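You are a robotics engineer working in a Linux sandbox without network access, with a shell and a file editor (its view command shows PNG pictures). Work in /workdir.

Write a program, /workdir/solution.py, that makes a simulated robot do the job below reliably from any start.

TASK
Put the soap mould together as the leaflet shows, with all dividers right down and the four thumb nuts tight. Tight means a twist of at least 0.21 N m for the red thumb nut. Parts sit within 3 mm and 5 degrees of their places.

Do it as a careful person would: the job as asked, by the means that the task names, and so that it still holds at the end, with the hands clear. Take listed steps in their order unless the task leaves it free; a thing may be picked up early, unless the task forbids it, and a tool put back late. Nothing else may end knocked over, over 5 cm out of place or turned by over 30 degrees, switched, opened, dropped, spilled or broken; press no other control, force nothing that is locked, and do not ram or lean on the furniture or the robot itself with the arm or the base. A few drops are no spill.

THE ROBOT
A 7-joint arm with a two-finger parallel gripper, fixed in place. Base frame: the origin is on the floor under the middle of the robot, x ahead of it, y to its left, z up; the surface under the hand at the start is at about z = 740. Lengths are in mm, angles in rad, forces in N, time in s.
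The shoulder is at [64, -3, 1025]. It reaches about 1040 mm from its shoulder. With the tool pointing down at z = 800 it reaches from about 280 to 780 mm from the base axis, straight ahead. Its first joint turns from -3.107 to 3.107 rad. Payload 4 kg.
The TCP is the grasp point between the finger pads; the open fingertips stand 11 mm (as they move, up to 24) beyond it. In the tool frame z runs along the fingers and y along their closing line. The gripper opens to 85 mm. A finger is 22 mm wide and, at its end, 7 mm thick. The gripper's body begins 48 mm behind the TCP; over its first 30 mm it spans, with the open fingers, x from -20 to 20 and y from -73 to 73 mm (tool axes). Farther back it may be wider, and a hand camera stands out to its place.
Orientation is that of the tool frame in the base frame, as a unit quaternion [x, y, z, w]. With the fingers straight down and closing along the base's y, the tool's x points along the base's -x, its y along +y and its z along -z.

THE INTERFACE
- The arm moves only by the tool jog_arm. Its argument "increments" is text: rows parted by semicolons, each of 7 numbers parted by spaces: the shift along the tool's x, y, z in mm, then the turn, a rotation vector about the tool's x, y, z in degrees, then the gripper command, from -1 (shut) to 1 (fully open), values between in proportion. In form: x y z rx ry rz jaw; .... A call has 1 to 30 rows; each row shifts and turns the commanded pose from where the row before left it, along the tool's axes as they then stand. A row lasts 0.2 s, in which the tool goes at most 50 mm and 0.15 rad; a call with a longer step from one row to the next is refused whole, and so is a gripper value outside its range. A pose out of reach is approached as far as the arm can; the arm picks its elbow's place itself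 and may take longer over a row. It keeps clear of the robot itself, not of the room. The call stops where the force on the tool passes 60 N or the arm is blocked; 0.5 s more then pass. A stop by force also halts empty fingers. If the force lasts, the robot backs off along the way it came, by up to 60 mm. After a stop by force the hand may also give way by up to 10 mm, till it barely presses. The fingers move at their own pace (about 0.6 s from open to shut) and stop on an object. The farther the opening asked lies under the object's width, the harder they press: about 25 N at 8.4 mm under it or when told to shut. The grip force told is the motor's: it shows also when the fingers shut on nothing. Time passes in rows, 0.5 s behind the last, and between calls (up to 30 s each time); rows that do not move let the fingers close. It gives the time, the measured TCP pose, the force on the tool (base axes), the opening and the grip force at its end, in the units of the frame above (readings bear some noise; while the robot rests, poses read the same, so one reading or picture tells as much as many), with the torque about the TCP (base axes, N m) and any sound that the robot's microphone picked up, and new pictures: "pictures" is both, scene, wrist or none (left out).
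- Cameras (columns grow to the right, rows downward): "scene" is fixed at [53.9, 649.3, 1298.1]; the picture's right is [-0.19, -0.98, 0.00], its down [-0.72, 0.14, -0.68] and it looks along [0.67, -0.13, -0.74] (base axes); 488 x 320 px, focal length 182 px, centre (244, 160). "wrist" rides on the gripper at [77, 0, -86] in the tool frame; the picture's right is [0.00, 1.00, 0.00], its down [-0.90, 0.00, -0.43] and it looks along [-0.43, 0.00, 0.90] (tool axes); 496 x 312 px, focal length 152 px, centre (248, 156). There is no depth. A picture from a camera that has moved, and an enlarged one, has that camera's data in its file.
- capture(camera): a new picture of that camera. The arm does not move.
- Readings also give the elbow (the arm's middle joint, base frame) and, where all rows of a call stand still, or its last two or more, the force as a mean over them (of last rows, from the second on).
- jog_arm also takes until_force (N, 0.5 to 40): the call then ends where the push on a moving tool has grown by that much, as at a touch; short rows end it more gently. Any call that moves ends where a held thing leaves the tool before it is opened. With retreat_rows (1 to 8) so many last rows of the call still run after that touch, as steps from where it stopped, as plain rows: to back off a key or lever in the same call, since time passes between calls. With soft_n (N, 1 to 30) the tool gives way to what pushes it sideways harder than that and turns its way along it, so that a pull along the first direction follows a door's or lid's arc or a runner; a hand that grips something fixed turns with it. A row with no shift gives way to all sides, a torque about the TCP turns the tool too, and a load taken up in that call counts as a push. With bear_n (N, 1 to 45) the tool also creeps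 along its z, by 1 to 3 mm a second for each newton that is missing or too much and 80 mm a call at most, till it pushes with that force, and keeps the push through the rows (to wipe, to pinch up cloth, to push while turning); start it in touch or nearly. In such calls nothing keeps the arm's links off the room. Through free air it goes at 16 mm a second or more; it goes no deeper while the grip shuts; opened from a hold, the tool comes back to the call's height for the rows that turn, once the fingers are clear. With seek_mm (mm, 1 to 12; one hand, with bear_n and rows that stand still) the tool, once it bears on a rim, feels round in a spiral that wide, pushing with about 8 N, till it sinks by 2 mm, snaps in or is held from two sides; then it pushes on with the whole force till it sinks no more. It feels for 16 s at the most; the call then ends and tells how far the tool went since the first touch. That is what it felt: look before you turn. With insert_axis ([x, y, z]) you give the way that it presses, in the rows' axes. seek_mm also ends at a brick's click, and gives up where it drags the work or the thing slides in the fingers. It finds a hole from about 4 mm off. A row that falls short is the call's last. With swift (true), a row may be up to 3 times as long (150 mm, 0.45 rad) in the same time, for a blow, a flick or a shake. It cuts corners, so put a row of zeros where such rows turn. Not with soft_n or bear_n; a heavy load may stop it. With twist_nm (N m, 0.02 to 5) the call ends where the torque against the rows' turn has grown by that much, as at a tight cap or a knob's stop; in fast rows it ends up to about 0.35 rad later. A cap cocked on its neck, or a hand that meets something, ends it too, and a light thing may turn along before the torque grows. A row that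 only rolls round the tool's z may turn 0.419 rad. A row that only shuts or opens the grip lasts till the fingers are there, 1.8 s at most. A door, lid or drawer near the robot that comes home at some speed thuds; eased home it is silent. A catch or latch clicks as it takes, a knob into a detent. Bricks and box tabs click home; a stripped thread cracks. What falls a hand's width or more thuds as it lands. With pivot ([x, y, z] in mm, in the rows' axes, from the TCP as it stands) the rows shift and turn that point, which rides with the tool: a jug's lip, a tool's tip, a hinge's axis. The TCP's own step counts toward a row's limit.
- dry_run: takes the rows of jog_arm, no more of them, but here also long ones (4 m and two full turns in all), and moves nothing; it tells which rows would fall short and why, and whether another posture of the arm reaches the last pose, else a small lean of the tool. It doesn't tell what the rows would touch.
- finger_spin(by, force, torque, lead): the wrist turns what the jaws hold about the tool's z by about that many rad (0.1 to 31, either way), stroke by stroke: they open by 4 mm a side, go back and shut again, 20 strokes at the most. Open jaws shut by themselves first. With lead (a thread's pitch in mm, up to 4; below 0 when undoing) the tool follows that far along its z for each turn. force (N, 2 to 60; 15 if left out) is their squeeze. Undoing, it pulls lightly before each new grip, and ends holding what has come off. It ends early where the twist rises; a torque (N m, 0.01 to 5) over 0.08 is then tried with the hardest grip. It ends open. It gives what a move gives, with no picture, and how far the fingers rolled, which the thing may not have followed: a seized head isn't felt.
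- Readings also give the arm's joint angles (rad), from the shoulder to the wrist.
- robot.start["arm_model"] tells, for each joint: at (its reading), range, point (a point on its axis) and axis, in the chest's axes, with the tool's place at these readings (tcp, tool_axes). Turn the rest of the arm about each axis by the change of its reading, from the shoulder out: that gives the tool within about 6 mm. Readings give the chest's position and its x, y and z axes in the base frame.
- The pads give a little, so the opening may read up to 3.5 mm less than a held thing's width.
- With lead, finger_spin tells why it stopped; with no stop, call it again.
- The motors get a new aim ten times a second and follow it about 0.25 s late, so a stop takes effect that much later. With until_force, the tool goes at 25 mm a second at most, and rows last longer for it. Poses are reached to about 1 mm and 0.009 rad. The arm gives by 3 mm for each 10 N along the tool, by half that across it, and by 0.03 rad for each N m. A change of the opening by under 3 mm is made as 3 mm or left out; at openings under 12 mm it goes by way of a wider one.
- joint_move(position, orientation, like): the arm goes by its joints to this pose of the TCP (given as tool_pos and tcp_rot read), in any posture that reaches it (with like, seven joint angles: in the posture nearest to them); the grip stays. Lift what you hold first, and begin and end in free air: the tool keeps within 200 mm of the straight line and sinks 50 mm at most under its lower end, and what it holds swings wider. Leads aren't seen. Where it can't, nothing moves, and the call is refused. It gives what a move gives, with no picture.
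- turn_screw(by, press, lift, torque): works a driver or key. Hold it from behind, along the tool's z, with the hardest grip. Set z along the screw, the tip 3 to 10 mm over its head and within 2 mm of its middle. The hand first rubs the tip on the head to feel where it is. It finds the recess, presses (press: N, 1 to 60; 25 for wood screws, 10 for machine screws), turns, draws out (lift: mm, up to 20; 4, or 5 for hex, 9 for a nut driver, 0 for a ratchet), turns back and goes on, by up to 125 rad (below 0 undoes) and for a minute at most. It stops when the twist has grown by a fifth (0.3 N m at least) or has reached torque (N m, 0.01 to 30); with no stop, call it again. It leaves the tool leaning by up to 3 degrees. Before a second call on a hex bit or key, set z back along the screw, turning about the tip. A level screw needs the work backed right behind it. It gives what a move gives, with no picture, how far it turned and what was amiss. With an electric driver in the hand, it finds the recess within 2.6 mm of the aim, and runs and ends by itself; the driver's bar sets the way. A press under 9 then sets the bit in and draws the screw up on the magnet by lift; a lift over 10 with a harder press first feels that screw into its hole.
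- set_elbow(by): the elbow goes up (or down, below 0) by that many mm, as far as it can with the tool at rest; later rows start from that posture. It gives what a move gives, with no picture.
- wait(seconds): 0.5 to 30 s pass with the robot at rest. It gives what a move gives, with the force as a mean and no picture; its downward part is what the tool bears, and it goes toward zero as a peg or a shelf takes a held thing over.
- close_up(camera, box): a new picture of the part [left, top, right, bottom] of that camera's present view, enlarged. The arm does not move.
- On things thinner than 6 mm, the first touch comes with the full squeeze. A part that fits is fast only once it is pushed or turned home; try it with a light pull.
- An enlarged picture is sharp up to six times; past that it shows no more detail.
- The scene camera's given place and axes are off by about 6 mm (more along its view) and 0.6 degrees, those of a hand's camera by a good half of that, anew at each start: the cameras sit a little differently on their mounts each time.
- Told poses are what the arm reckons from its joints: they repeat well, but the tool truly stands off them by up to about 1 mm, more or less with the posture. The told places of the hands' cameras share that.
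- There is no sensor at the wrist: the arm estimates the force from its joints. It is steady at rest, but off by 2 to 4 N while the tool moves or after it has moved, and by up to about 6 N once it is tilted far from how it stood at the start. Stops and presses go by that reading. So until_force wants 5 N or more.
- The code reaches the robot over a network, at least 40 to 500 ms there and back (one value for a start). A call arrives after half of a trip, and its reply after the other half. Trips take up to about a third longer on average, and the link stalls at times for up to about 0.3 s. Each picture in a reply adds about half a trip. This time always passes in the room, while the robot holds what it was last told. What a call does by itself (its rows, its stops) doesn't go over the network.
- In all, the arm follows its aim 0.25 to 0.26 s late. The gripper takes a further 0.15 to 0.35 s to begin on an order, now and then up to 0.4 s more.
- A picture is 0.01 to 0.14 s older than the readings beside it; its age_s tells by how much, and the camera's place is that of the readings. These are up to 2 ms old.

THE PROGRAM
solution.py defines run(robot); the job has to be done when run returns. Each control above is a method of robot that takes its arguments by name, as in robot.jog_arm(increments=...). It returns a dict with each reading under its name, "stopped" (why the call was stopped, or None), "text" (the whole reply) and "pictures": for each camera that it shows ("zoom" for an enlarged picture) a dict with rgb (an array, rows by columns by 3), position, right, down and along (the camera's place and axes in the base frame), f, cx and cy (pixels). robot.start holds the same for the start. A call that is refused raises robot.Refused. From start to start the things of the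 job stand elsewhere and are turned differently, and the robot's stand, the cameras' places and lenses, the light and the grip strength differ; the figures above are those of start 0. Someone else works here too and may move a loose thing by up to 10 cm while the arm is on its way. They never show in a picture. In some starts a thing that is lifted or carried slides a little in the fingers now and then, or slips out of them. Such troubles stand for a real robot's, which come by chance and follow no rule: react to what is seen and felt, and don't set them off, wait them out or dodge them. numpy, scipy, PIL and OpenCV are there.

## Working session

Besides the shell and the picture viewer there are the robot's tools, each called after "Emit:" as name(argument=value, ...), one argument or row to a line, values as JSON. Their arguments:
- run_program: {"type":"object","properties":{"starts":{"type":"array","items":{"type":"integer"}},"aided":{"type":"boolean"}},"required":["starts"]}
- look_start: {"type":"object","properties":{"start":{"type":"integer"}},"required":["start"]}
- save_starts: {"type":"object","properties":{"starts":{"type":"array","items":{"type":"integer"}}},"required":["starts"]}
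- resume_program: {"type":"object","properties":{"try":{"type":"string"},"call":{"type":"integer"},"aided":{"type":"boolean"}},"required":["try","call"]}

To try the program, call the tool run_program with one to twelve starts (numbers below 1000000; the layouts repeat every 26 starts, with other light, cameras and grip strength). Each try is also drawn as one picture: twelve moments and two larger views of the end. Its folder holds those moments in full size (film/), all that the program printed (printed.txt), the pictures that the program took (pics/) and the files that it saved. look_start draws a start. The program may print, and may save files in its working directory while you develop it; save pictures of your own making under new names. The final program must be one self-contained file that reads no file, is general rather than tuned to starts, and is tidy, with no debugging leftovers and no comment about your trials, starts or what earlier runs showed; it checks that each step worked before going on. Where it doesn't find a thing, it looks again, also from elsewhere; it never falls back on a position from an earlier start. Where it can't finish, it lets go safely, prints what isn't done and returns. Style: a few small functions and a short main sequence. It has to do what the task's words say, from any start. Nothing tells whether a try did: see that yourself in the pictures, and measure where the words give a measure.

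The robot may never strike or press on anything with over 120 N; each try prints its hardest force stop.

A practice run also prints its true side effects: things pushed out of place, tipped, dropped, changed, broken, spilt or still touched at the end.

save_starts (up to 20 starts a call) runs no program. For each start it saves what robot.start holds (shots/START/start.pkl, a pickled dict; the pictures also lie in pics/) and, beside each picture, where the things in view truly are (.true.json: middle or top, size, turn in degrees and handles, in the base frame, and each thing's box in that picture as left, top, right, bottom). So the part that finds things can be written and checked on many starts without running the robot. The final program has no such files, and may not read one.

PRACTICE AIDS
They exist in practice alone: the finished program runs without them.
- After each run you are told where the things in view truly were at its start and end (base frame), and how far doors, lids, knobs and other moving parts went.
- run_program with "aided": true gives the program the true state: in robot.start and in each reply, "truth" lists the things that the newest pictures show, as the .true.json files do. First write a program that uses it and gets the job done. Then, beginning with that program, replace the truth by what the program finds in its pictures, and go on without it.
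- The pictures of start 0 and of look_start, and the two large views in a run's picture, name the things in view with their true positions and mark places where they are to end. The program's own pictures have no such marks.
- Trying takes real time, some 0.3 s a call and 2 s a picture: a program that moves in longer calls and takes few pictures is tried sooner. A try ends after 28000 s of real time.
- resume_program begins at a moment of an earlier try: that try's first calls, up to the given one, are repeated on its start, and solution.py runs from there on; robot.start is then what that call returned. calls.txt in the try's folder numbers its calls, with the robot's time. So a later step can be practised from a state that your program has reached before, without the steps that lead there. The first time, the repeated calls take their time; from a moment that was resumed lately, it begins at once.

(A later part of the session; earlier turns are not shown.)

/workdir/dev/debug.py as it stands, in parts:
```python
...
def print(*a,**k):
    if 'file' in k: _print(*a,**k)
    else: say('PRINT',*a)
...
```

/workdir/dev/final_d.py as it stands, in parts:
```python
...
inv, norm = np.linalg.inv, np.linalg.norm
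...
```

Emit:
run_program(
  starts=[244,245,246,247,248,249,250,251,252,253,254,255],
)

```text
start 244: the program ran to its end; ended at 1800 s after 697 calls; force stops 0; side effects: none; picture: runs/071_start244/film.png
truly, at the start (base frame, mm): soap mould board middle [522.0, 386.0, 788.0], turned -45.0 degrees; long mould wall middle [405.0, 688.0, 765.0], turned -48.0 degrees; short mould wall middle [255.0, 580.0, 765.0], turned -57.0 degrees; long mould wall middle [317.0, 611.0, 765.0], turned -37.0 degrees; short mould wall middle [241.0, 439.0, 765.0], turned -41.0 degrees; white divider middle [780.0, 156.0, 772.0], turned -50.0 degrees; blue divider middle [722.0, 107.0, 772.0], turned -50.0 degrees; clamp bar middle [161.0, 418.0, 746.0], turned -39.0 degrees; white divider middle [809.0, 180.0, 772.0], turned -50.0 degrees; blue divider middle [751.0, 131.0, 772.0], turned -50.0 degrees; clamp bar middle [565.0, 96.0, 746.0], turned -38.0 degrees; red thumb nut middle [364.0, 306.0, 748.0], turned 158.0 degrees; red thumb nut middle [340.0, 232.0, 748.0], turned 93.0 degrees; red thumb nut middle [406.0, 273.0, 748.0], turned 107.0 degrees; red thumb nut middle [422.0, 167.0, 748.0], turned 4.0 degrees; divider holder middle [766.0, 143.0, 751.0], turned -50.0 degrees
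truly, at the end (base frame, mm): soap mould board middle [521.0, 386.0, 788.0], turned -45.0 degrees; long mould wall middle [575.0, 440.0, 785.0], turned -45.0 degrees; short mould wall middle [454.0, 454.0, 785.0], turned 45.0 degrees; long mould wall middle [467.0, 331.0, 785.0], turned 135.0 degrees; short mould wall middle [589.0, 318.0, 785.0], turned -135.0 degrees; white divider middle [537.0, 401.0, 784.0], turned -45.0 degrees; blue divider middle [500.0, 407.0, 784.0], turned -135.0 degrees; clamp bar middle [601.0, 306.0, 816.0], turned 45.0 degrees; white divider middle [505.0, 369.0, 784.0], turned 135.0 degrees; blue divider middle [542.0, 364.0, 784.0], turned -135.0 degrees; clamp bar middle [443.0, 465.0, 816.0], turned 45.0 degrees; red thumb nut middle [388.0, 411.0, 830.0], turned -161.0 degrees; red thumb nut middle [496.0, 519.0, 830.0], turned -29.0 degrees; red thumb nut middle [546.0, 252.0, 830.0], turned -79.0 degrees; red thumb nut middle [655.0, 360.0, 830.0], turned -64.0 degrees
The mould is together and its nuts are tight.

start 245: the program ran to its end; ended at 2173 s after 760 calls; force stops 0; side effects: none; picture: runs/071_start245/film.png
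truly, at the start (base frame, mm): soap mould board middle [466.0, 361.0, 788.0], turned -35.0 degrees; long mould wall middle [264.0, 672.0, 765.0], turned -48.0 degrees; short mould wall middle [249.0, 520.0, 765.0], turned -46.0 degrees; long mould wall middle [245.0, 589.0, 765.0], turned -39.0 degrees; short mould wall middle [157.0, 491.0, 765.0], turned -39.0 degrees; white divider middle [690.0, 140.0, 772.0], turned -74.0 degrees; blue divider middle [617.0, 119.0, 772.0], turned -74.0 degrees; clamp bar middle [184.0, 380.0, 746.0], turned -40.0 degrees; white divider middle [726.0, 151.0, 772.0], turned -74.0 degrees; blue divider middle [653.0, 130.0, 772.0], turned -74.0 degrees; clamp bar middle [829.0, 264.0, 746.0], turned -48.0 degrees; red thumb nut middle [230.0, 244.0, 748.0], turned -100.0 degrees; red thumb nut middle [335.0, 257.0, 748.0], turned 19.0 degrees; red thumb nut middle [312.0, 203.0, 748.0], turned 93.0 degrees; red thumb nut middle [477.0, 121.0, 748.0], turned 159.0 degrees; divider holder middle [671.0, 135.0, 751.0], turned -74.0 degrees
truly, at the end (base frame, mm): soap mould board middle [466.0, 359.0, 788.0], turned -35.0 degrees; long mould wall middle [509.0, 422.0, 785.0], turned -35.0 degrees; short mould wall middle [543.0, 304.0, 785.0], turned -125.0 degrees; long mould wall middle [421.0, 297.0, 785.0], turned 145.0 degrees; short mould wall middle [386.0, 414.0, 785.0], turned 55.0 degrees; white divider middle [452.0, 340.0, 784.0], turned -35.0 degrees; blue divider middle [489.0, 342.0, 784.0], turned 55.0 degrees; clamp bar middle [557.0, 295.0, 816.0], turned 55.0 degrees; white divider middle [477.0, 377.0, 784.0], turned 145.0 degrees; blue divider middle [440.0, 375.0, 784.0], turned -125.0 degrees; clamp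 bar middle [374.0, 424.0, 816.0], turned -125.0 degrees; red thumb nut middle [514.0, 233.0, 830.0], turned 43.0 degrees; red thumb nut middle [330.0, 361.0, 830.0], turned 143.0 degrees; red thumb nut middle [418.0, 486.0, 830.0], turned 148.0 degrees; red thumb nut middle [601.0, 358.0, 830.0], turned -9.0 degrees; divider holder middle [671.0, 135.0, 751.0], turned -74.0 degrees
The mould is together and its nuts are tight.

start 246: the program ran to its end; ended at 2186 s after 854 calls; force stops 0; side effects: none; picture: runs/071_start246/film.png
truly, at the start (base frame, mm): soap mould board middle [539.0, 321.0, 788.0], turned -45.0 degrees; long mould wall middle [343.0, 641.0, 765.0], turned -37.0 degrees; short mould wall middle [314.0, 518.0, 765.0], turned -43.0 degrees; long mould wall middle [333.0, 565.0, 765.0], turned -41.0 degrees; short mould wall middle [316.0, 426.0, 765.0], turned -47.0 degrees; white divider middle [713.0, 76.0, 772.0], turned -34.0 degrees; blue divider middle [671.0, 13.0, 772.0], turned -34.0 degrees; clamp bar middle [223.0, 387.0, 746.0], turned -39.0 degrees; white divider middle [734.0, 108.0, 772.0], turned -34.0 degrees; blue divider middle [692.0, 45.0, 772.0], turned -34.0 degrees; clamp bar middle [580.0, 5.0, 746.0], turned 135.0 degrees; red thumb nut middle [341.0, 283.0, 748.0], turned 23.0 degrees; red thumb nut middle [378.0, 228.0, 748.0], turned 74.0 degrees; red thumb nut middle [484.0, 145.0, 748.0], turned 88.0 degrees; red thumb nut middle [553.0, 114.0, 748.0], turned 81.0 degrees; divider holder middle [702.0, 60.0, 751.0], turned -34.0 degrees
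truly, at the end (base frame, mm): soap mould board middle [539.0, 320.0, 788.0], turned -46.0 degrees; long mould wall middle [593.0, 374.0, 785.0], turned -46.0 degrees; short mould wall middle [471.0, 389.0, 785.0], turned 45.0 degrees; long mould wall middle [485.0, 267.0, 785.0], turned 134.0 degrees; short mould wall middle [606.0, 252.0, 785.0], turned -135.0 degrees; white divider middle [523.0, 304.0, 784.0], turned 135.0 degrees; blue divider middle [560.0, 299.0, 784.0], turned 45.0 degrees; clamp bar middle [618.0, 241.0, 816.0], turned 44.0 degrees; white divider middle [555.0, 336.0, 784.0], turned -45.0 degrees; blue divider middle [517.0, 342.0, 784.0], turned 45.0 degrees; clamp bar middle [461.0, 401.0, 816.0], turned -136.0 degrees; red thumb nut middle [562.0, 187.0, 830.0], turned 41.0 degrees; red thumb nut middle [672.0, 294.0, 830.0], turned -59.0 degrees; red thumb nut middle [406.0, 347.0, 830.0], turned -179.0 degrees; red thumb nut middle [515.0, 454.0, 830.0], turned -59.0 degrees; divider holder middle [702.0, 60.0, 751.0], turned -33.0 degrees
fit_next: the part slipped out of the fingers.
fit_next: the part slipped out of the fingers.
fit_next: the thumb nut is not where it was.
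The mould is together and its nuts are tight.

start 247: the program ran to its end; ended at 2065 s after 750 calls; force stops 0; side effects: none; picture: runs/071_start247/film.png
truly, at the start (base frame, mm): soap mould board middle [499.0, 428.0, 788.0], turned -46.0 degrees; long mould wall middle [287.0, 725.0, 765.0], turned 148.0 degrees; short mould wall middle [273.0, 546.0, 765.0], turned -54.0 degrees; long mould wall middle [242.0, 657.0, 765.0], turned -51.0 degrees; short mould wall middle [184.0, 561.0, 765.0], turned -43.0 degrees; white divider middle [713.0, 253.0, 772.0], turned -44.0 degrees; blue divider middle [660.0, 198.0, 772.0], turned -44.0 degrees; clamp bar middle [72.0, 539.0, 746.0], turned 156.0 degrees; white divider middle [740.0, 280.0, 772.0], turned -44.0 degrees; blue divider middle [687.0, 226.0, 772.0], turned -44.0 degrees; clamp bar middle [534.0, 140.0, 746.0], turned -102.0 degrees; red thumb nut middle [286.0, 417.0, 748.0], turned -168.0 degrees; red thumb nut middle [345.0, 308.0, 748.0], turned -37.0 degrees; red thumb nut middle [271.0, 329.0, 748.0], turned -99.0 degrees; red thumb nut middle [333.0, 243.0, 748.0], turned -137.0 degrees
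truly, at the end (base frame, mm): soap mould board middle [498.0, 428.0, 788.0], turned -46.0 degrees; long mould wall middle [552.0, 481.0, 785.0], turned -46.0 degrees; short mould wall middle [564.0, 359.0, 785.0], turned -136.0 degrees; long mould wall middle [442.0, 375.0, 785.0], turned 134.0 degrees; short mould wall middle [430.0, 496.0, 785.0], turned 44.0 degrees; white divider middle [513.0, 443.0, 784.0], turned 134.0 degrees; blue divider middle [518.0, 406.0, 784.0], turned -136.0 degrees; clamp bar middle [576.0, 348.0, 816.0], turned -136.0 degrees; white divider middle [481.0, 411.0, 784.0], turned 134.0 degrees; blue divider middle [476.0, 448.0, 784.0], turned 44.0 degrees; clamp bar middle [420.0, 509.0, 816.0], turned -136.0 degrees; red thumb nut middle [631.0, 401.0, 830.0], turned 97.0 degrees; red thumb nut middle [521.0, 294.0, 830.0], turned 53.0 degrees; red thumb nut middle [475.0, 562.0, 830.0], turned -107.0 degrees; red thumb nut middle [365.0, 455.0, 830.0], turned -95.0 degrees; divider holder middle [700.0, 239.0, 751.0], turned -44.0 degrees
fit_next: the clamp bar is not where it was.
The mould is together and its nuts are tight.

start 248: the program ran to its end; ended at 1967 s after 721 calls; force stops 0; side effects: none; picture: runs/071_start248/film.png
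truly, at the start (base frame, mm): soap mould board middle [524.0, -115.0, 788.0], turned -93.0 degrees; long mould wall middle [680.0, 297.0, 765.0], turned 109.0 degrees; short mould wall middle [507.0, 194.0, 765.0], turned -106.0 degrees; long mould wall middle [581.0, 202.0, 765.0], turned -80.0 degrees; short mould wall middle [433.0, 130.0, 765.0], turned -70.0 degrees; white divider middle [589.0, -410.0, 772.0], turned -108.0 degrees; blue divider middle [516.0, -386.0, 772.0], turned -108.0 degrees; clamp bar middle [347.0, 200.0, 746.0], turned 104.0 degrees; white divider middle [625.0, -421.0, 772.0], turned -108.0 degrees; blue divider middle [552.0, -398.0, 772.0], turned -108.0 degrees; clamp bar middle [336.0, -344.0, 746.0], turned -113.0 degrees; red thumb nut middle [346.0, -15.0, 748.0], turned -113.0 degrees; red thumb nut middle [313.0, -77.0, 748.0], turned 81.0 degrees; red thumb nut middle [378.0, -110.0, 748.0], turned -15.0 degrees; red thumb nut middle [307.0, -141.0, 748.0], turned 7.0 degrees
truly, at the end (base frame, mm): soap mould board middle [524.0, -115.0, 788.0], turned -92.0 degrees; long mould wall middle [600.0, -117.0, 785.0], turned -92.0 degrees; long mould wall middle [448.0, -111.0, 785.0], turned 88.0 degrees; short mould wall middle [528.0, -19.0, 785.0], turned -2.0 degrees; white divider middle [502.0, -113.0, 784.0], turned -92.0 degrees; blue divider middle [526.0, -84.0, 784.0], turned 178.0 degrees; clamp bar middle [520.0, -227.0, 816.0], turned -2.0 degrees; white divider middle [547.0, -115.0, 784.0], turned 88.0 degrees; blue divider middle [524.0, -144.0, 784.0], turned 178.0 degrees; clamp bar middle [529.0, -2.0, 816.0], turned 178.0 degrees; red thumb nut middle [596.0, -230.0, 830.0], turned -122.0 degrees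; red thumb nut middle [605.0, -6.0, 830.0], turned 131.0 degrees; red thumb nut middle [452.0, 0.0, 830.0], turned 30.0 degrees; red thumb nut middle [443.0, -224.0, 830.0], turned 31.0 degrees; divider holder middle [570.0, -404.0, 751.0], turned -108.0 degrees
The mould is together and its nuts are tight.

start 249: the program ran to its end; ended at 2210 s after 935 calls; force stops 0; side effects: none; picture: runs/071_start249/film.png
truly, at the start (base frame, mm): soap mould board middle [513.0, 302.0, 788.0], turned -38.0 degrees; long mould wall middle [333.0, 571.0, 765.0], turned -50.0 degrees; short mould wall middle [310.0, 441.0, 765.0], turned -46.0 degrees; long mould wall middle [229.0, 594.0, 765.0], turned -43.0 degrees; short mould wall middle [252.0, 427.0, 765.0], turned -46.0 degrees; white divider middle [785.0, 120.0, 772.0], turned -66.0 degrees; blue divider middle [716.0, 89.0, 772.0], turned -66.0 degrees; clamp bar middle [221.0, 386.0, 746.0], turned -40.0 degrees; white divider middle [819.0, 136.0, 772.0], turned -66.0 degrees; blue divider middle [750.0, 105.0, 772.0], turned -66.0 degrees; clamp bar middle [599.0, 20.0, 746.0], turned 177.0 degrees; red thumb nut middle [255.0, 249.0, 748.0], turned 152.0 degrees; red thumb nut middle [339.0, 197.0, 748.0], turned 123.0 degrees; red thumb nut middle [480.0, 121.0, 748.0], turned 60.0 degrees; red thumb nut middle [416.0, 94.0, 748.0], turned -46.0 degrees; soap mould leaflet middle [707.0, 527.0, 873.0], turned -40.0 degrees
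truly, at the end (base frame, mm): soap mould board middle [513.0, 302.0, 788.0], turned -38.0 degrees; long mould wall middle [561.0, 363.0, 785.0], turned -38.0 degrees; short mould wall middle [590.0, 242.0, 785.0], turned -128.0 degrees; long mould wall middle [467.0, 241.0, 785.0], turned 142.0 degrees; short mould wall middle [440.0, 362.0, 785.0], turned 52.0 degrees; white divider middle [529.0, 320.0, 784.0], turned -38.0 degrees; blue divider middle [491.0, 321.0, 784.0], turned 52.0 degrees; clamp bar middle [601.0, 233.0, 816.0], turned 51.0 degrees; white divider middle [501.0, 285.0, 784.0], turned -38.0 degrees; blue divider middle [539.0, 284.0, 784.0], turned 52.0 degrees; clamp bar middle [425.0, 370.0, 816.0], turned -128.0 degrees; red thumb nut middle [649.0, 294.0, 830.0], turned -14.0 degrees; red thumb nut middle [555.0, 173.0, 830.0], turned -98.0 degrees; red thumb nut middle [472.0, 431.0, 830.0], turned 169.0 degrees; red thumb nut middle [378.0, 311.0, 830.0], turned 34.0 degrees
fit_next: the blue divider is not where it was.
fit_next: the blue divider has moved in the fingers.
fit_next: the blue divider is not to be found.
The mould is together and its nuts are tight.

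start 250: the program ran to its end; ended at 1939 s after 720 calls; force stops 0; side effects: none; picture: runs/071_start250/film.png
truly, at the start (base frame, mm): soap mould board middle [427.0, 441.0, 788.0], turned -45.0 degrees; long mould wall middle [260.0, 764.0, 765.0], turned -40.0 degrees; short mould wall middle [190.0, 575.0, 765.0], turned -44.0 degrees; long mould wall middle [212.0, 688.0, 765.0], turned -36.0 degrees; short mould wall middle [149.0, 509.0, 765.0], turned -42.0 degrees; white divider middle [670.0, 193.0, 772.0], turned -46.0 degrees; blue divider middle [615.0, 140.0, 772.0], turned -46.0 degrees; clamp bar middle [68.0, 478.0, 746.0], turned -62.0 degrees; white divider middle [697.0, 219.0, 772.0], turned -46.0 degrees; blue divider middle [643.0, 166.0, 772.0], turned -46.0 degrees; clamp bar middle [261.0, 252.0, 746.0], turned -44.0 degrees; red thumb nut middle [246.0, 376.0, 748.0], turned -136.0 degrees; red thumb nut middle [200.0, 396.0, 748.0], turned -64.0 degrees; red thumb nut middle [408.0, 227.0, 748.0], turned 35.0 degrees; red thumb nut middle [378.0, 136.0, 748.0], turned 102.0 degrees
truly, at the end (base frame, mm): soap mould board middle [426.0, 440.0, 788.0], turned -45.0 degrees; long mould wall middle [481.0, 494.0, 785.0], turned -45.0 degrees; short mould wall middle [494.0, 372.0, 785.0], turned -135.0 degrees; long mould wall middle [372.0, 386.0, 785.0], turned 135.0 degrees; short mould wall middle [359.0, 508.0, 785.0], turned 45.0 degrees; white divider middle [410.0, 424.0, 784.0], turned 135.0 degrees; blue divider middle [447.0, 419.0, 784.0], turned 45.0 degrees; clamp bar middle [348.0, 520.0, 816.0], turned -135.0 degrees; white divider middle [442.0, 455.0, 784.0], turned -45.0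 degrees; blue divider middle [405.0, 461.0, 784.0], turned 45.0 degrees; clamp bar middle [505.0, 361.0, 816.0], turned -135.0 degrees; red thumb nut middle [560.0, 415.0, 830.0], turned 177.0 degrees; red thumb nut middle [451.0, 307.0, 830.0], turned -14.0 degrees; red thumb nut middle [402.0, 574.0, 830.0], turned -116.0 degrees; red thumb nut middle [293.0, 466.0, 830.0], turned -4.0 degrees; divider holder middle [656.0, 179.0, 751.0], turned -46.0 degrees
The mould is together and its nuts are tight.

start 251: the program ran to its end; ended at 2012 s after 702 calls; force stops 0; side effects: none; picture: runs/071_start251/film.png
truly, at the start (base frame, mm): soap mould board middle [440.0, 411.0, 788.0], turned -42.0 degrees; long mould wall middle [216.0, 778.0, 765.0], turned -13.0 degrees; short mould wall middle [171.0, 571.0, 765.0], turned -34.0 degrees; long mould wall middle [169.0, 642.0, 765.0], turned -46.0 degrees; short mould wall middle [170.0, 507.0, 765.0], turned -45.0 degrees; white divider middle [618.0, 194.0, 772.0], turned -76.0 degrees; blue divider middle [544.0, 176.0, 772.0], turned -76.0 degrees; clamp bar middle [48.0, 522.0, 746.0], turned -25.0 degrees; white divider middle [655.0, 204.0, 772.0], turned -76.0 degrees; blue divider middle [581.0, 185.0, 772.0], turned -76.0 degrees; clamp bar middle [484.0, 68.0, 746.0], turned -57.0 degrees; red thumb nut middle [179.0, 393.0, 748.0], turned 18.0 degrees; red thumb nut middle [227.0, 358.0, 748.0], turned 77.0 degrees; red thumb nut middle [300.0, 331.0, 748.0], turned 44.0 degrees; red thumb nut middle [379.0, 241.0, 748.0], turned 41.0 degrees; divider holder middle [600.0, 190.0, 751.0], turned -76.0 degrees
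truly, at the end (base frame, mm): soap mould board middle [440.0, 411.0, 788.0], turned -42.0 degrees; long mould wall middle [491.0, 468.0, 785.0], turned -42.0 degrees; short mould wall middle [511.0, 347.0, 785.0], turned -132.0 degrees; long mould wall middle [389.0, 354.0, 785.0], turned 138.0 degrees; short mould wall middle [368.0, 476.0, 785.0], turned 48.0 degrees; white divider middle [455.0, 428.0, 784.0], turned -42.0 degrees; blue divider middle [462.0, 391.0, 784.0], turned -132.0 degrees; clamp bar middle [523.0, 337.0, 816.0], turned 48.0 degrees; white divider middle [425.0, 394.0, 784.0], turned 138.0 degrees; blue divider middle [418.0, 431.0, 784.0], turned -132.0 degrees; clamp bar middle [357.0, 487.0, 816.0], turned -132.0 degrees; red thumb nut middle [574.0, 392.0, 830.0], turned 113.0 degrees; red thumb nut middle [305.0, 429.0, 830.0], turned -168.0 degrees; red thumb nut middle [471.0, 279.0, 830.0], turned 169.0 degrees; red thumb nut middle [408.0, 543.0, 830.0], turned 118.0 degrees; divider holder middle [600.0, 190.0, 751.0], turned -76.0 degrees
The mould is together and its nuts are tight.

start 252: the program ran to its end; ended at 1910 s after 703 calls; force stops 0; side effects: none; picture: runs/071_start252/film.png
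truly, at the start (base frame, mm): soap mould board middle [457.0, 409.0, 788.0], turned 135.0 degrees; long mould wall middle [236.0, 616.0, 765.0], turned 142.0 degrees; short mould wall middle [209.0, 536.0, 765.0], turned -44.0 degrees; long mould wall middle [294.0, 765.0, 765.0], turned -61.0 degrees; short mould wall middle [203.0, 482.0, 765.0], turned -55.0 degrees; white divider middle [669.0, 226.0, 772.0], turned -51.0 degrees; blue divider middle [609.0, 178.0, 772.0], turned -51.0 degrees; clamp bar middle [137.0, 397.0, 746.0], turned 119.0 degrees; white divider middle [698.0, 249.0, 772.0], turned -51.0 degrees; blue divider middle [639.0, 202.0, 772.0], turned -51.0 degrees; clamp bar middle [628.0, 13.0, 746.0], turned 56.0 degrees; red thumb nut middle [282.0, 321.0, 748.0], turned 119.0 degrees; red thumb nut middle [379.0, 243.0, 748.0], turned 151.0 degrees; red thumb nut middle [312.0, 248.0, 748.0], turned -119.0 degrees; red thumb nut middle [450.0, 203.0, 748.0], turned 44.0 degrees
truly, at the end (base frame, mm): soap mould board middle [457.0, 409.0, 788.0], turned 135.0 degrees; long mould wall middle [403.0, 355.0, 785.0], turned 135.0 degrees; short mould wall middle [524.0, 340.0, 785.0], turned -135.0 degrees; long mould wall middle [511.0, 463.0, 785.0], turned -45.0 degrees; short mould wall middle [389.0, 477.0, 785.0], turned 45.0 degrees; white divider middle [440.0, 392.0, 784.0], turned 134.0 degrees; blue divider middle [477.0, 387.0, 784.0], turned 45.0 degrees; clamp bar middle [536.0, 330.0, 816.0], turned 45.0 degrees; white divider middle [472.0, 424.0, 784.0], turned 134.0 degrees; blue divider middle [435.0, 429.0, 784.0], turned 45.0 degrees; clamp bar middle [378.0, 488.0, 816.0], turned 45.0 degrees; red thumb nut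 middle [324.0, 434.0, 830.0], turned 103.0 degrees; red thumb nut middle [432.0, 542.0, 830.0], turned 12.0 degrees; red thumb nut middle [591.0, 383.0, 830.0], turned 155.0 degrees; red thumb nut middle [482.0, 275.0, 830.0], turned -70.0 degrees; divider holder middle [654.0, 214.0, 751.0], turned -51.0 degrees
The mould is together and its nuts are tight.

start 253: the program ran to its end; ended at 1716 s after 704 calls; force stops 0; side effects: none; picture: runs/071_start253/film.png
truly, at the start (base frame, mm): soap mould board middle [552.0, 240.0, 788.0], turned 134.0 degrees; long mould wall middle [457.0, 659.0, 765.0], turned 89.0 degrees; short mould wall middle [350.0, 396.0, 765.0], turned -33.0 degrees; long mould wall middle [364.0, 536.0, 765.0], turned -32.0 degrees; short mould wall middle [335.0, 347.0, 765.0], turned -45.0 degrees; white divider middle [810.0, 100.0, 772.0], turned -44.0 degrees; blue divider middle [758.0, 45.0, 772.0], turned -44.0 degrees; clamp bar middle [212.0, 328.0, 746.0], turned -66.0 degrees; white divider middle [836.0, 127.0, 772.0], turned -44.0 degrees; blue divider middle [784.0, 73.0, 772.0], turned -44.0 degrees; clamp bar middle [670.0, -78.0, 746.0], turned 117.0 degrees; red thumb nut middle [300.0, 225.0, 748.0], turned 177.0 degrees; red thumb nut middle [364.0, 166.0, 748.0], turned 48.0 degrees; red thumb nut middle [478.0, 100.0, 748.0], turned 157.0 degrees; red thumb nut middle [555.0, 11.0, 748.0], turned -37.0 degrees
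truly, at the end (base frame, mm): soap mould board middle [552.0, 241.0, 788.0], turned 134.0 degrees; long mould wall middle [606.0, 294.0, 785.0], turned -46.0 degrees; short mould wall middle [485.0, 309.0, 785.0], turned 44.0 degrees; long mould wall middle [497.0, 187.0, 785.0], turned 134.0 degrees; short mould wall middle [619.0, 172.0, 785.0], turned -136.0 degrees; white divider middle [568.0, 257.0, 784.0], turned -46.0 degrees; blue divider middle [531.0, 262.0, 784.0], turned 44.0 degrees; clamp bar middle [474.0, 322.0, 816.0], turned -136.0 degrees; white divider middle [536.0, 225.0, 784.0], turned -46.0 degrees; blue divider middle [573.0, 220.0, 784.0], turned 44.0 degrees; clamp bar middle [630.0, 160.0, 816.0], turned -136.0 degrees; red thumb nut middle [529.0, 374.0, 830.0], turned -89.0 degrees; red thumb nut middle [419.0, 268.0, 830.0], turned 146.0 degrees; red thumb nut middle [574.0, 107.0, 830.0], turned 156.0 degrees; red thumb nut middle [684.0, 213.0, 830.0], turned 1.0 degrees
The mould is together and its nuts are tight.

start 254: the program ran to its end; ended at 2074 s after 997 calls; force stops 0; side effects: none; picture: runs/071_start254/film.png
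truly, at the start (base frame, mm): soap mould board middle [530.0, -210.0, 788.0], turned -93.0 degrees; long mould wall middle [661.0, 127.0, 765.0], turned -102.0 degrees; short mould wall middle [464.0, 98.0, 765.0], turned -85.0 degrees; long mould wall middle [536.0, 195.0, 765.0], turned -88.0 degrees; short mould wall middle [430.0, 80.0, 765.0], turned -90.0 degrees; white divider middle [592.0, -468.0, 772.0], turned -97.0 degrees; blue divider middle [516.0, -459.0, 772.0], turned -97.0 degrees; clamp bar middle [383.0, 68.0, 746.0], turned 94.0 degrees; white divider middle [630.0, -472.0, 772.0], turned -97.0 degrees; blue divider middle [554.0, -463.0, 772.0], turned -97.0 degrees; clamp bar middle [449.0, -495.0, 746.0], turned -87.0 degrees; red thumb nut middle [383.0, -155.0, 748.0], turned 117.0 degrees; red thumb nut middle [303.0, -167.0, 748.0], turned 151.0 degrees; red thumb nut middle [390.0, -229.0, 748.0], turned -75.0 degrees; red thumb nut middle [358.0, -337.0, 748.0], turned -25.0 degrees; divider holder middle [573.0, -466.0, 751.0], turned -97.0 degrees
truly, at the end (base frame, mm): soap mould board middle [530.0, -210.0, 788.0], turned -93.0 degrees; long mould wall middle [607.0, -213.0, 785.0], turned -93.0 degrees; short mould wall middle [535.0, -114.0, 785.0], turned -3.0 degrees; long mould wall middle [454.0, -207.0, 785.0], turned 87.0 degrees; short mould wall middle [526.0, -306.0, 785.0], turned 177.0 degrees; white divider middle [553.0, -211.0, 784.0], turned -93.0 degrees; blue divider middle [529.0, -240.0, 784.0], turned -3.0 degrees; clamp bar middle [525.0, -322.0, 816.0], turned -3.0 degrees; white divider middle [508.0, -209.0, 784.0], turned 87.0 degrees; blue divider middle [531.0, -180.0, 784.0], turned -2.0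 degrees; clamp bar middle [536.0, -98.0, 816.0], turned -2.0 degrees; red thumb nut middle [449.0, -318.0, 830.0], turned -37.0 degrees; red thumb nut middle [602.0, -325.0, 830.0], turned -167.0 degrees; red thumb nut middle [612.0, -101.0, 830.0], turned -47.0 degrees; red thumb nut middle [459.0, -95.0, 830.0], turned -17.0 degrees
fit_next: the part slipped out of the fingers.
fit_next: the blue divider does not go in.
fit_next: the part slipped out of the fingers.
The mould is together and its nuts are tight.

start 255: the program ran to its end; ended at 2760 s after 1277 calls; force stops 0; side effects: none; picture: runs/071_start255/film.png
truly, at the start (base frame, mm): soap mould board middle [524.0, 433.0, 788.0], turned -41.0 degrees; long mould wall middle [240.0, 398.0, 765.0], turned -37.0 degrees; short mould wall middle [290.0, 598.0, 765.0], turned -49.0 degrees; long mould wall middle [291.0, 700.0, 765.0], turned -57.0 degrees; short mould wall middle [279.0, 537.0, 765.0], turned -53.0 degrees; white divider middle [748.0, 282.0, 772.0], turned -29.0 degrees; blue divider middle [711.0, 215.0, 772.0], turned -29.0 degrees; clamp bar middle [244.0, 484.0, 746.0], turned -45.0 degrees; white divider middle [767.0, 315.0, 772.0], turned -29.0 degrees; blue divider middle [729.0, 249.0, 772.0], turned -29.0 degrees; clamp bar middle [694.0, 101.0, 746.0], turned -47.0 degrees; red thumb nut middle [350.0, 385.0, 748.0], turned -95.0 degrees; red thumb nut middle [372.0, 296.0, 748.0], turned -1.0 degrees; red thumb nut middle [498.0, 236.0, 748.0], turned -32.0 degrees; red thumb nut middle [435.0, 212.0, 748.0], turned -11.0 degrees
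truly, at the end (base frame, mm): soap mould board middle [506.0, 418.0, 788.0], turned -42.0 degrees; long mould wall middle [454.0, 361.0, 785.0], turned 138.0 degrees; short mould wall middle [434.0, 481.0, 785.0], turned 48.0 degrees; long mould wall middle [557.0, 475.0, 785.0], turned -41.0 degrees; short mould wall middle [579.0, 355.0, 785.0], turned -132.0 degrees; white divider middle [491.0, 402.0, 784.0], turned -41.0 degrees; blue divider middle [483.0, 438.0, 784.0], turned -132.0 degrees; clamp bar middle [422.0, 493.0, 816.0], turned -132.0 degrees; white divider middle [521.0, 435.0, 784.0], turned 139.0 degrees; blue divider middle [529.0, 399.0, 784.0], turned 48.0 degrees; clamp bar middle [590.0, 345.0, 816.0], turned 48.0 degrees; red thumb nut middle [539.0, 287.0, 830.0], turned 146.0 degrees; red thumb nut middle [473.0, 550.0, 830.0], turned 98.0 degrees; red thumb nut middle [640.0, 401.0, 830.0], turned 21.0 degrees; red thumb nut middle [371.0, 435.0, 830.0], turned 100.0 degrees
fit_next: the part slipped out of the fingers.
fit_next: the fingers missed the white divider.
fit_next: the fingers met something at the white divider.
fit_next: the fingers met something at the white divider.
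fit_next: the white divider is not where it was.
fit_next: the blue divider is not where it was.
fit_next: the blue divider is not where it was.
fit_next: the blue divider is not to be found.
The mould is together and its nuts are tight.
```

```bash
cd /workdir && cmp solution.py dev/final_d.py && cmp solution.py runs/071_start255/solution.py && echo same && grep -n "#" solution.py | grep -v -- "-----" | cut -c1-170; python - <<'E'
import numpy as np
# board; long x2; short x2; white x2; blue x2; bars x2; nuts x4
D={244:"521 386 -45;575 440 467 331;454 454 589 318;537 401 505 369;500 407 542 364;601 306 443 465;388 411 496 519 546 252 655 360",
245:"466 359 -35;509 422 421 297;543 304 386 414;452 340 477 377;489 342 440 375;557 295 374 424;514 233 330 361 418 486 601 358",
246:"539 320 -46;593 374 485 267;471 389 606 252;523 304 555 336;560 299 517 342;618 241 461 401;562 187 672 294 406 347 515 454",
247:"498 428 -46;552 481 442 375;564 359 430 496;513 443 481 411;518 406 476 448;576 348 420 509;631 401 521 294 475 562 365 455",
248:"524 -115 -92;600 -117 448 -111;528 -19;502 -113 547 -115;526 -84 524 -144;520 -227 529 -2;596 -230 605 -6 452 0 443 -224",
249:"513 302 -38;561 363 467 241;590 242 440 362;529 320 501 285;491 321 539 284;601 233 425 370;649 294 555 173 472 431 378 311",
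250:"426 440 -45;481 494 372 386;494 372 359 508;410 424 442 455;447 419 405 461;348 520 505 361;560 415 451 307 402 574 293 466",
251:"440 411 -42;491 468 389 354;511 347 368 476;455 428 425 394;462 391 418 431;523 337 357 487;574 392 305 429 471 279 408 543",
252:"457 409 135;403 355 511 463;524 340 389 477;440 392 472 424;477 387 435 429;536 330 378 488;324 434 432 542 591 383 482 275",
253:"552 241 134;606 294 497 187;485 309 619 172;568 257 536 225;531 262 573 220;474 322 630 160;529 374 419 268 574 107 684 213",
254:"530 -210 -93;607 -213 454 -207;535 -114 526 -306;553 -211 508 -209;529 -240 531 -180;525 -322 536 -98;449 -318 602 -325 612 -101 459 -95",
255:"506 418 -42;454 361 557 475;434 481 579 355;491 402 521 435;483 438 529 399;422 493 590 345;539 287 473 550 640 401 371 435"}
S=[(0,76.5),(96,0),(0,22.5),(30,0),(112,0),(112,76.5)]
for n,s in D.items():
    g=[np.array(x.split(),float) for x in s.split(';')];a=np.radians(g[0][2]);R=np.array([[np.cos(a),-np.sin(a)],[np.sin(a),np.cos(a)]])
    print(n,[round(float(np.linalg.norm(abs((p.reshape(-1,2)-g[0][:2])@R)-t,axis=1).max()),1) for p,t in zip(g[1:],S)])
E
```

```text
same
189:STANDING = {LONG_WALL: 50, SHORT_WALL: 50, BLUE: 56, WHITE: 56, BAR: 12, NUT: 16}  # tops above the table as laid out
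419:COLOURS = {  # ranges of log(red / green), of log(blue / green) and of green
997:    for height, tip in [(0, 0), *itertools.product((3, 6, 9, 12), tips)]:  # level, or with either end up
1108:    if shape is NUT:  # on a bar
1110:    if "divider" in shape.name:  # across the near wall, leaning on a post so little that the foot does not slide away
1114:    if 0 in bench.seated:  # across the near wall
1116:    outward = bench.arm.bearing(bench.board.middle) - heading(bench.board.pose)  # on end, with a corner toward the robot
244 [0.9, 0.9, 1.1, 0.8, 1.2, 1.1]
245 [1.3, 1.6, 2.0, 1.9, 0.8, 0.9]
246 [1.3, 1.3, 0.4, 1.2, 2.0, 1.4]
247 [1.0, 1.7, 1.6, 2.0, 0.6, 0.5]
248 [1.4, 0.7, 1.3, 1.4, 1.5, 0.7]
249 [1.3, 2.8, 2.2, 2.4, 1.0, 0.9]
250 [0.9, 0.9, 0.9, 0.3, 1.4, 1.3]
251 [0.2, 1.0, 0.3, 0.3, 1.1, 1.1]
252 [0.1, 1.4, 1.5, 1.4, 0.3, 1.1]
253 [1.0, 1.1, 0.4, 0.6, 0.5, 1.0]
254 [1.2, 1.0, 0.6, 0.6, 0.9, 1.7]
255 [0.8, 2.1, 0.7, 1.3, 2.1, 1.2]
```

View /workdir/runs/071_start248/film.png

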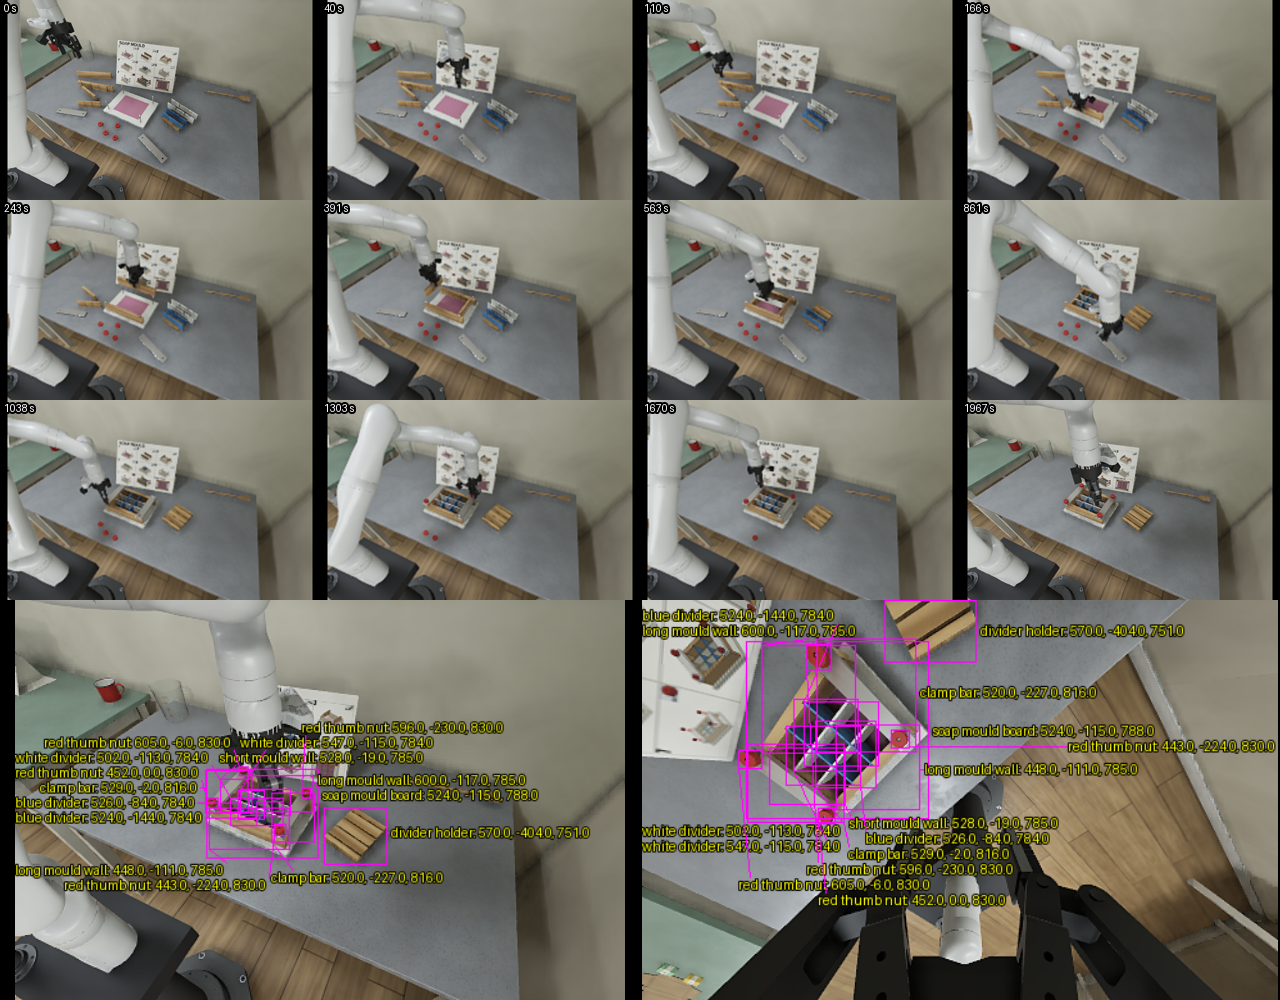

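View /workdir/runs/071_start255/film.png

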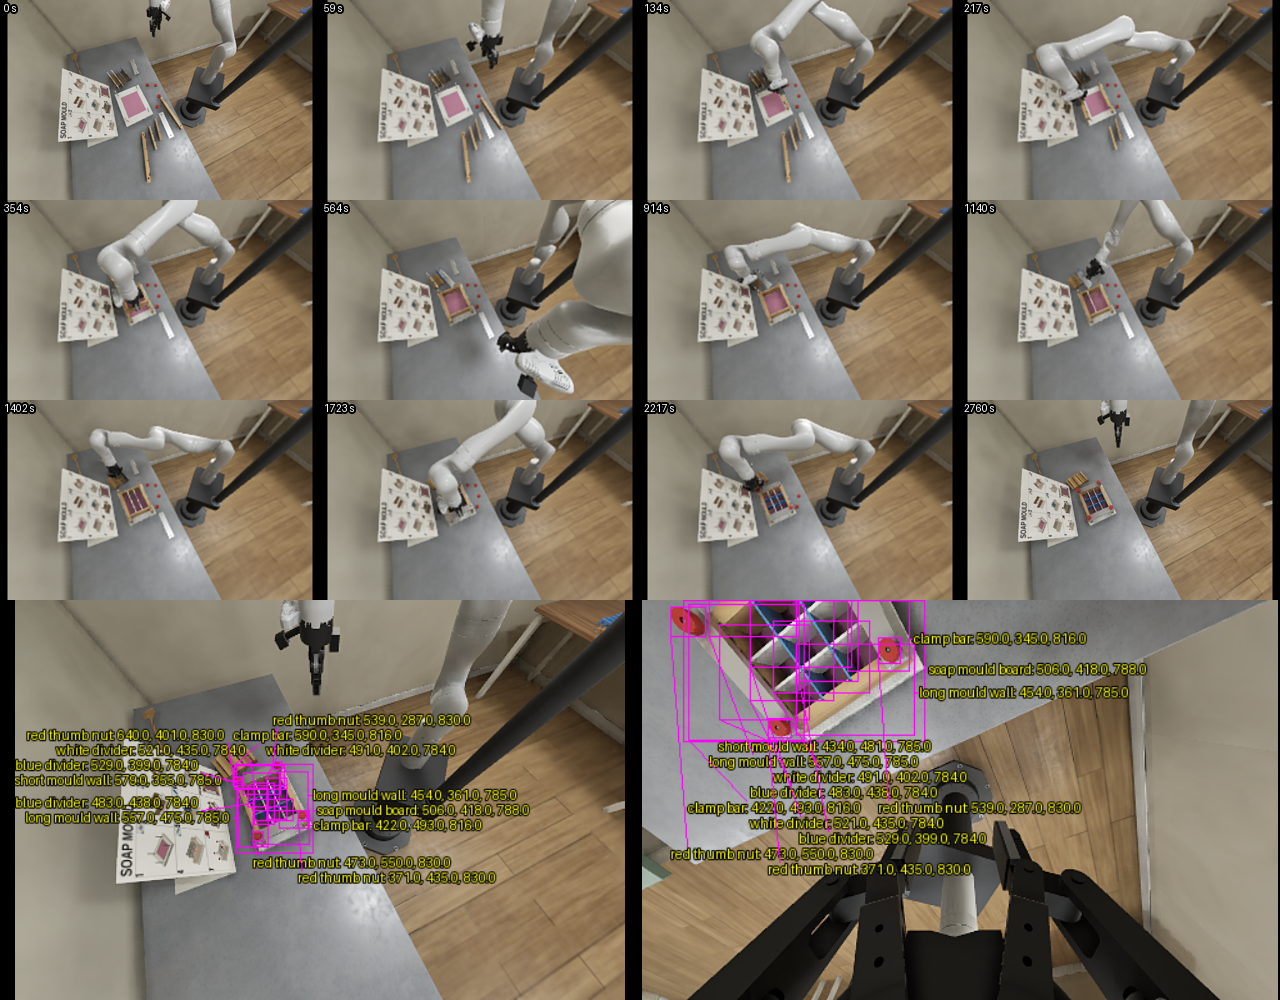

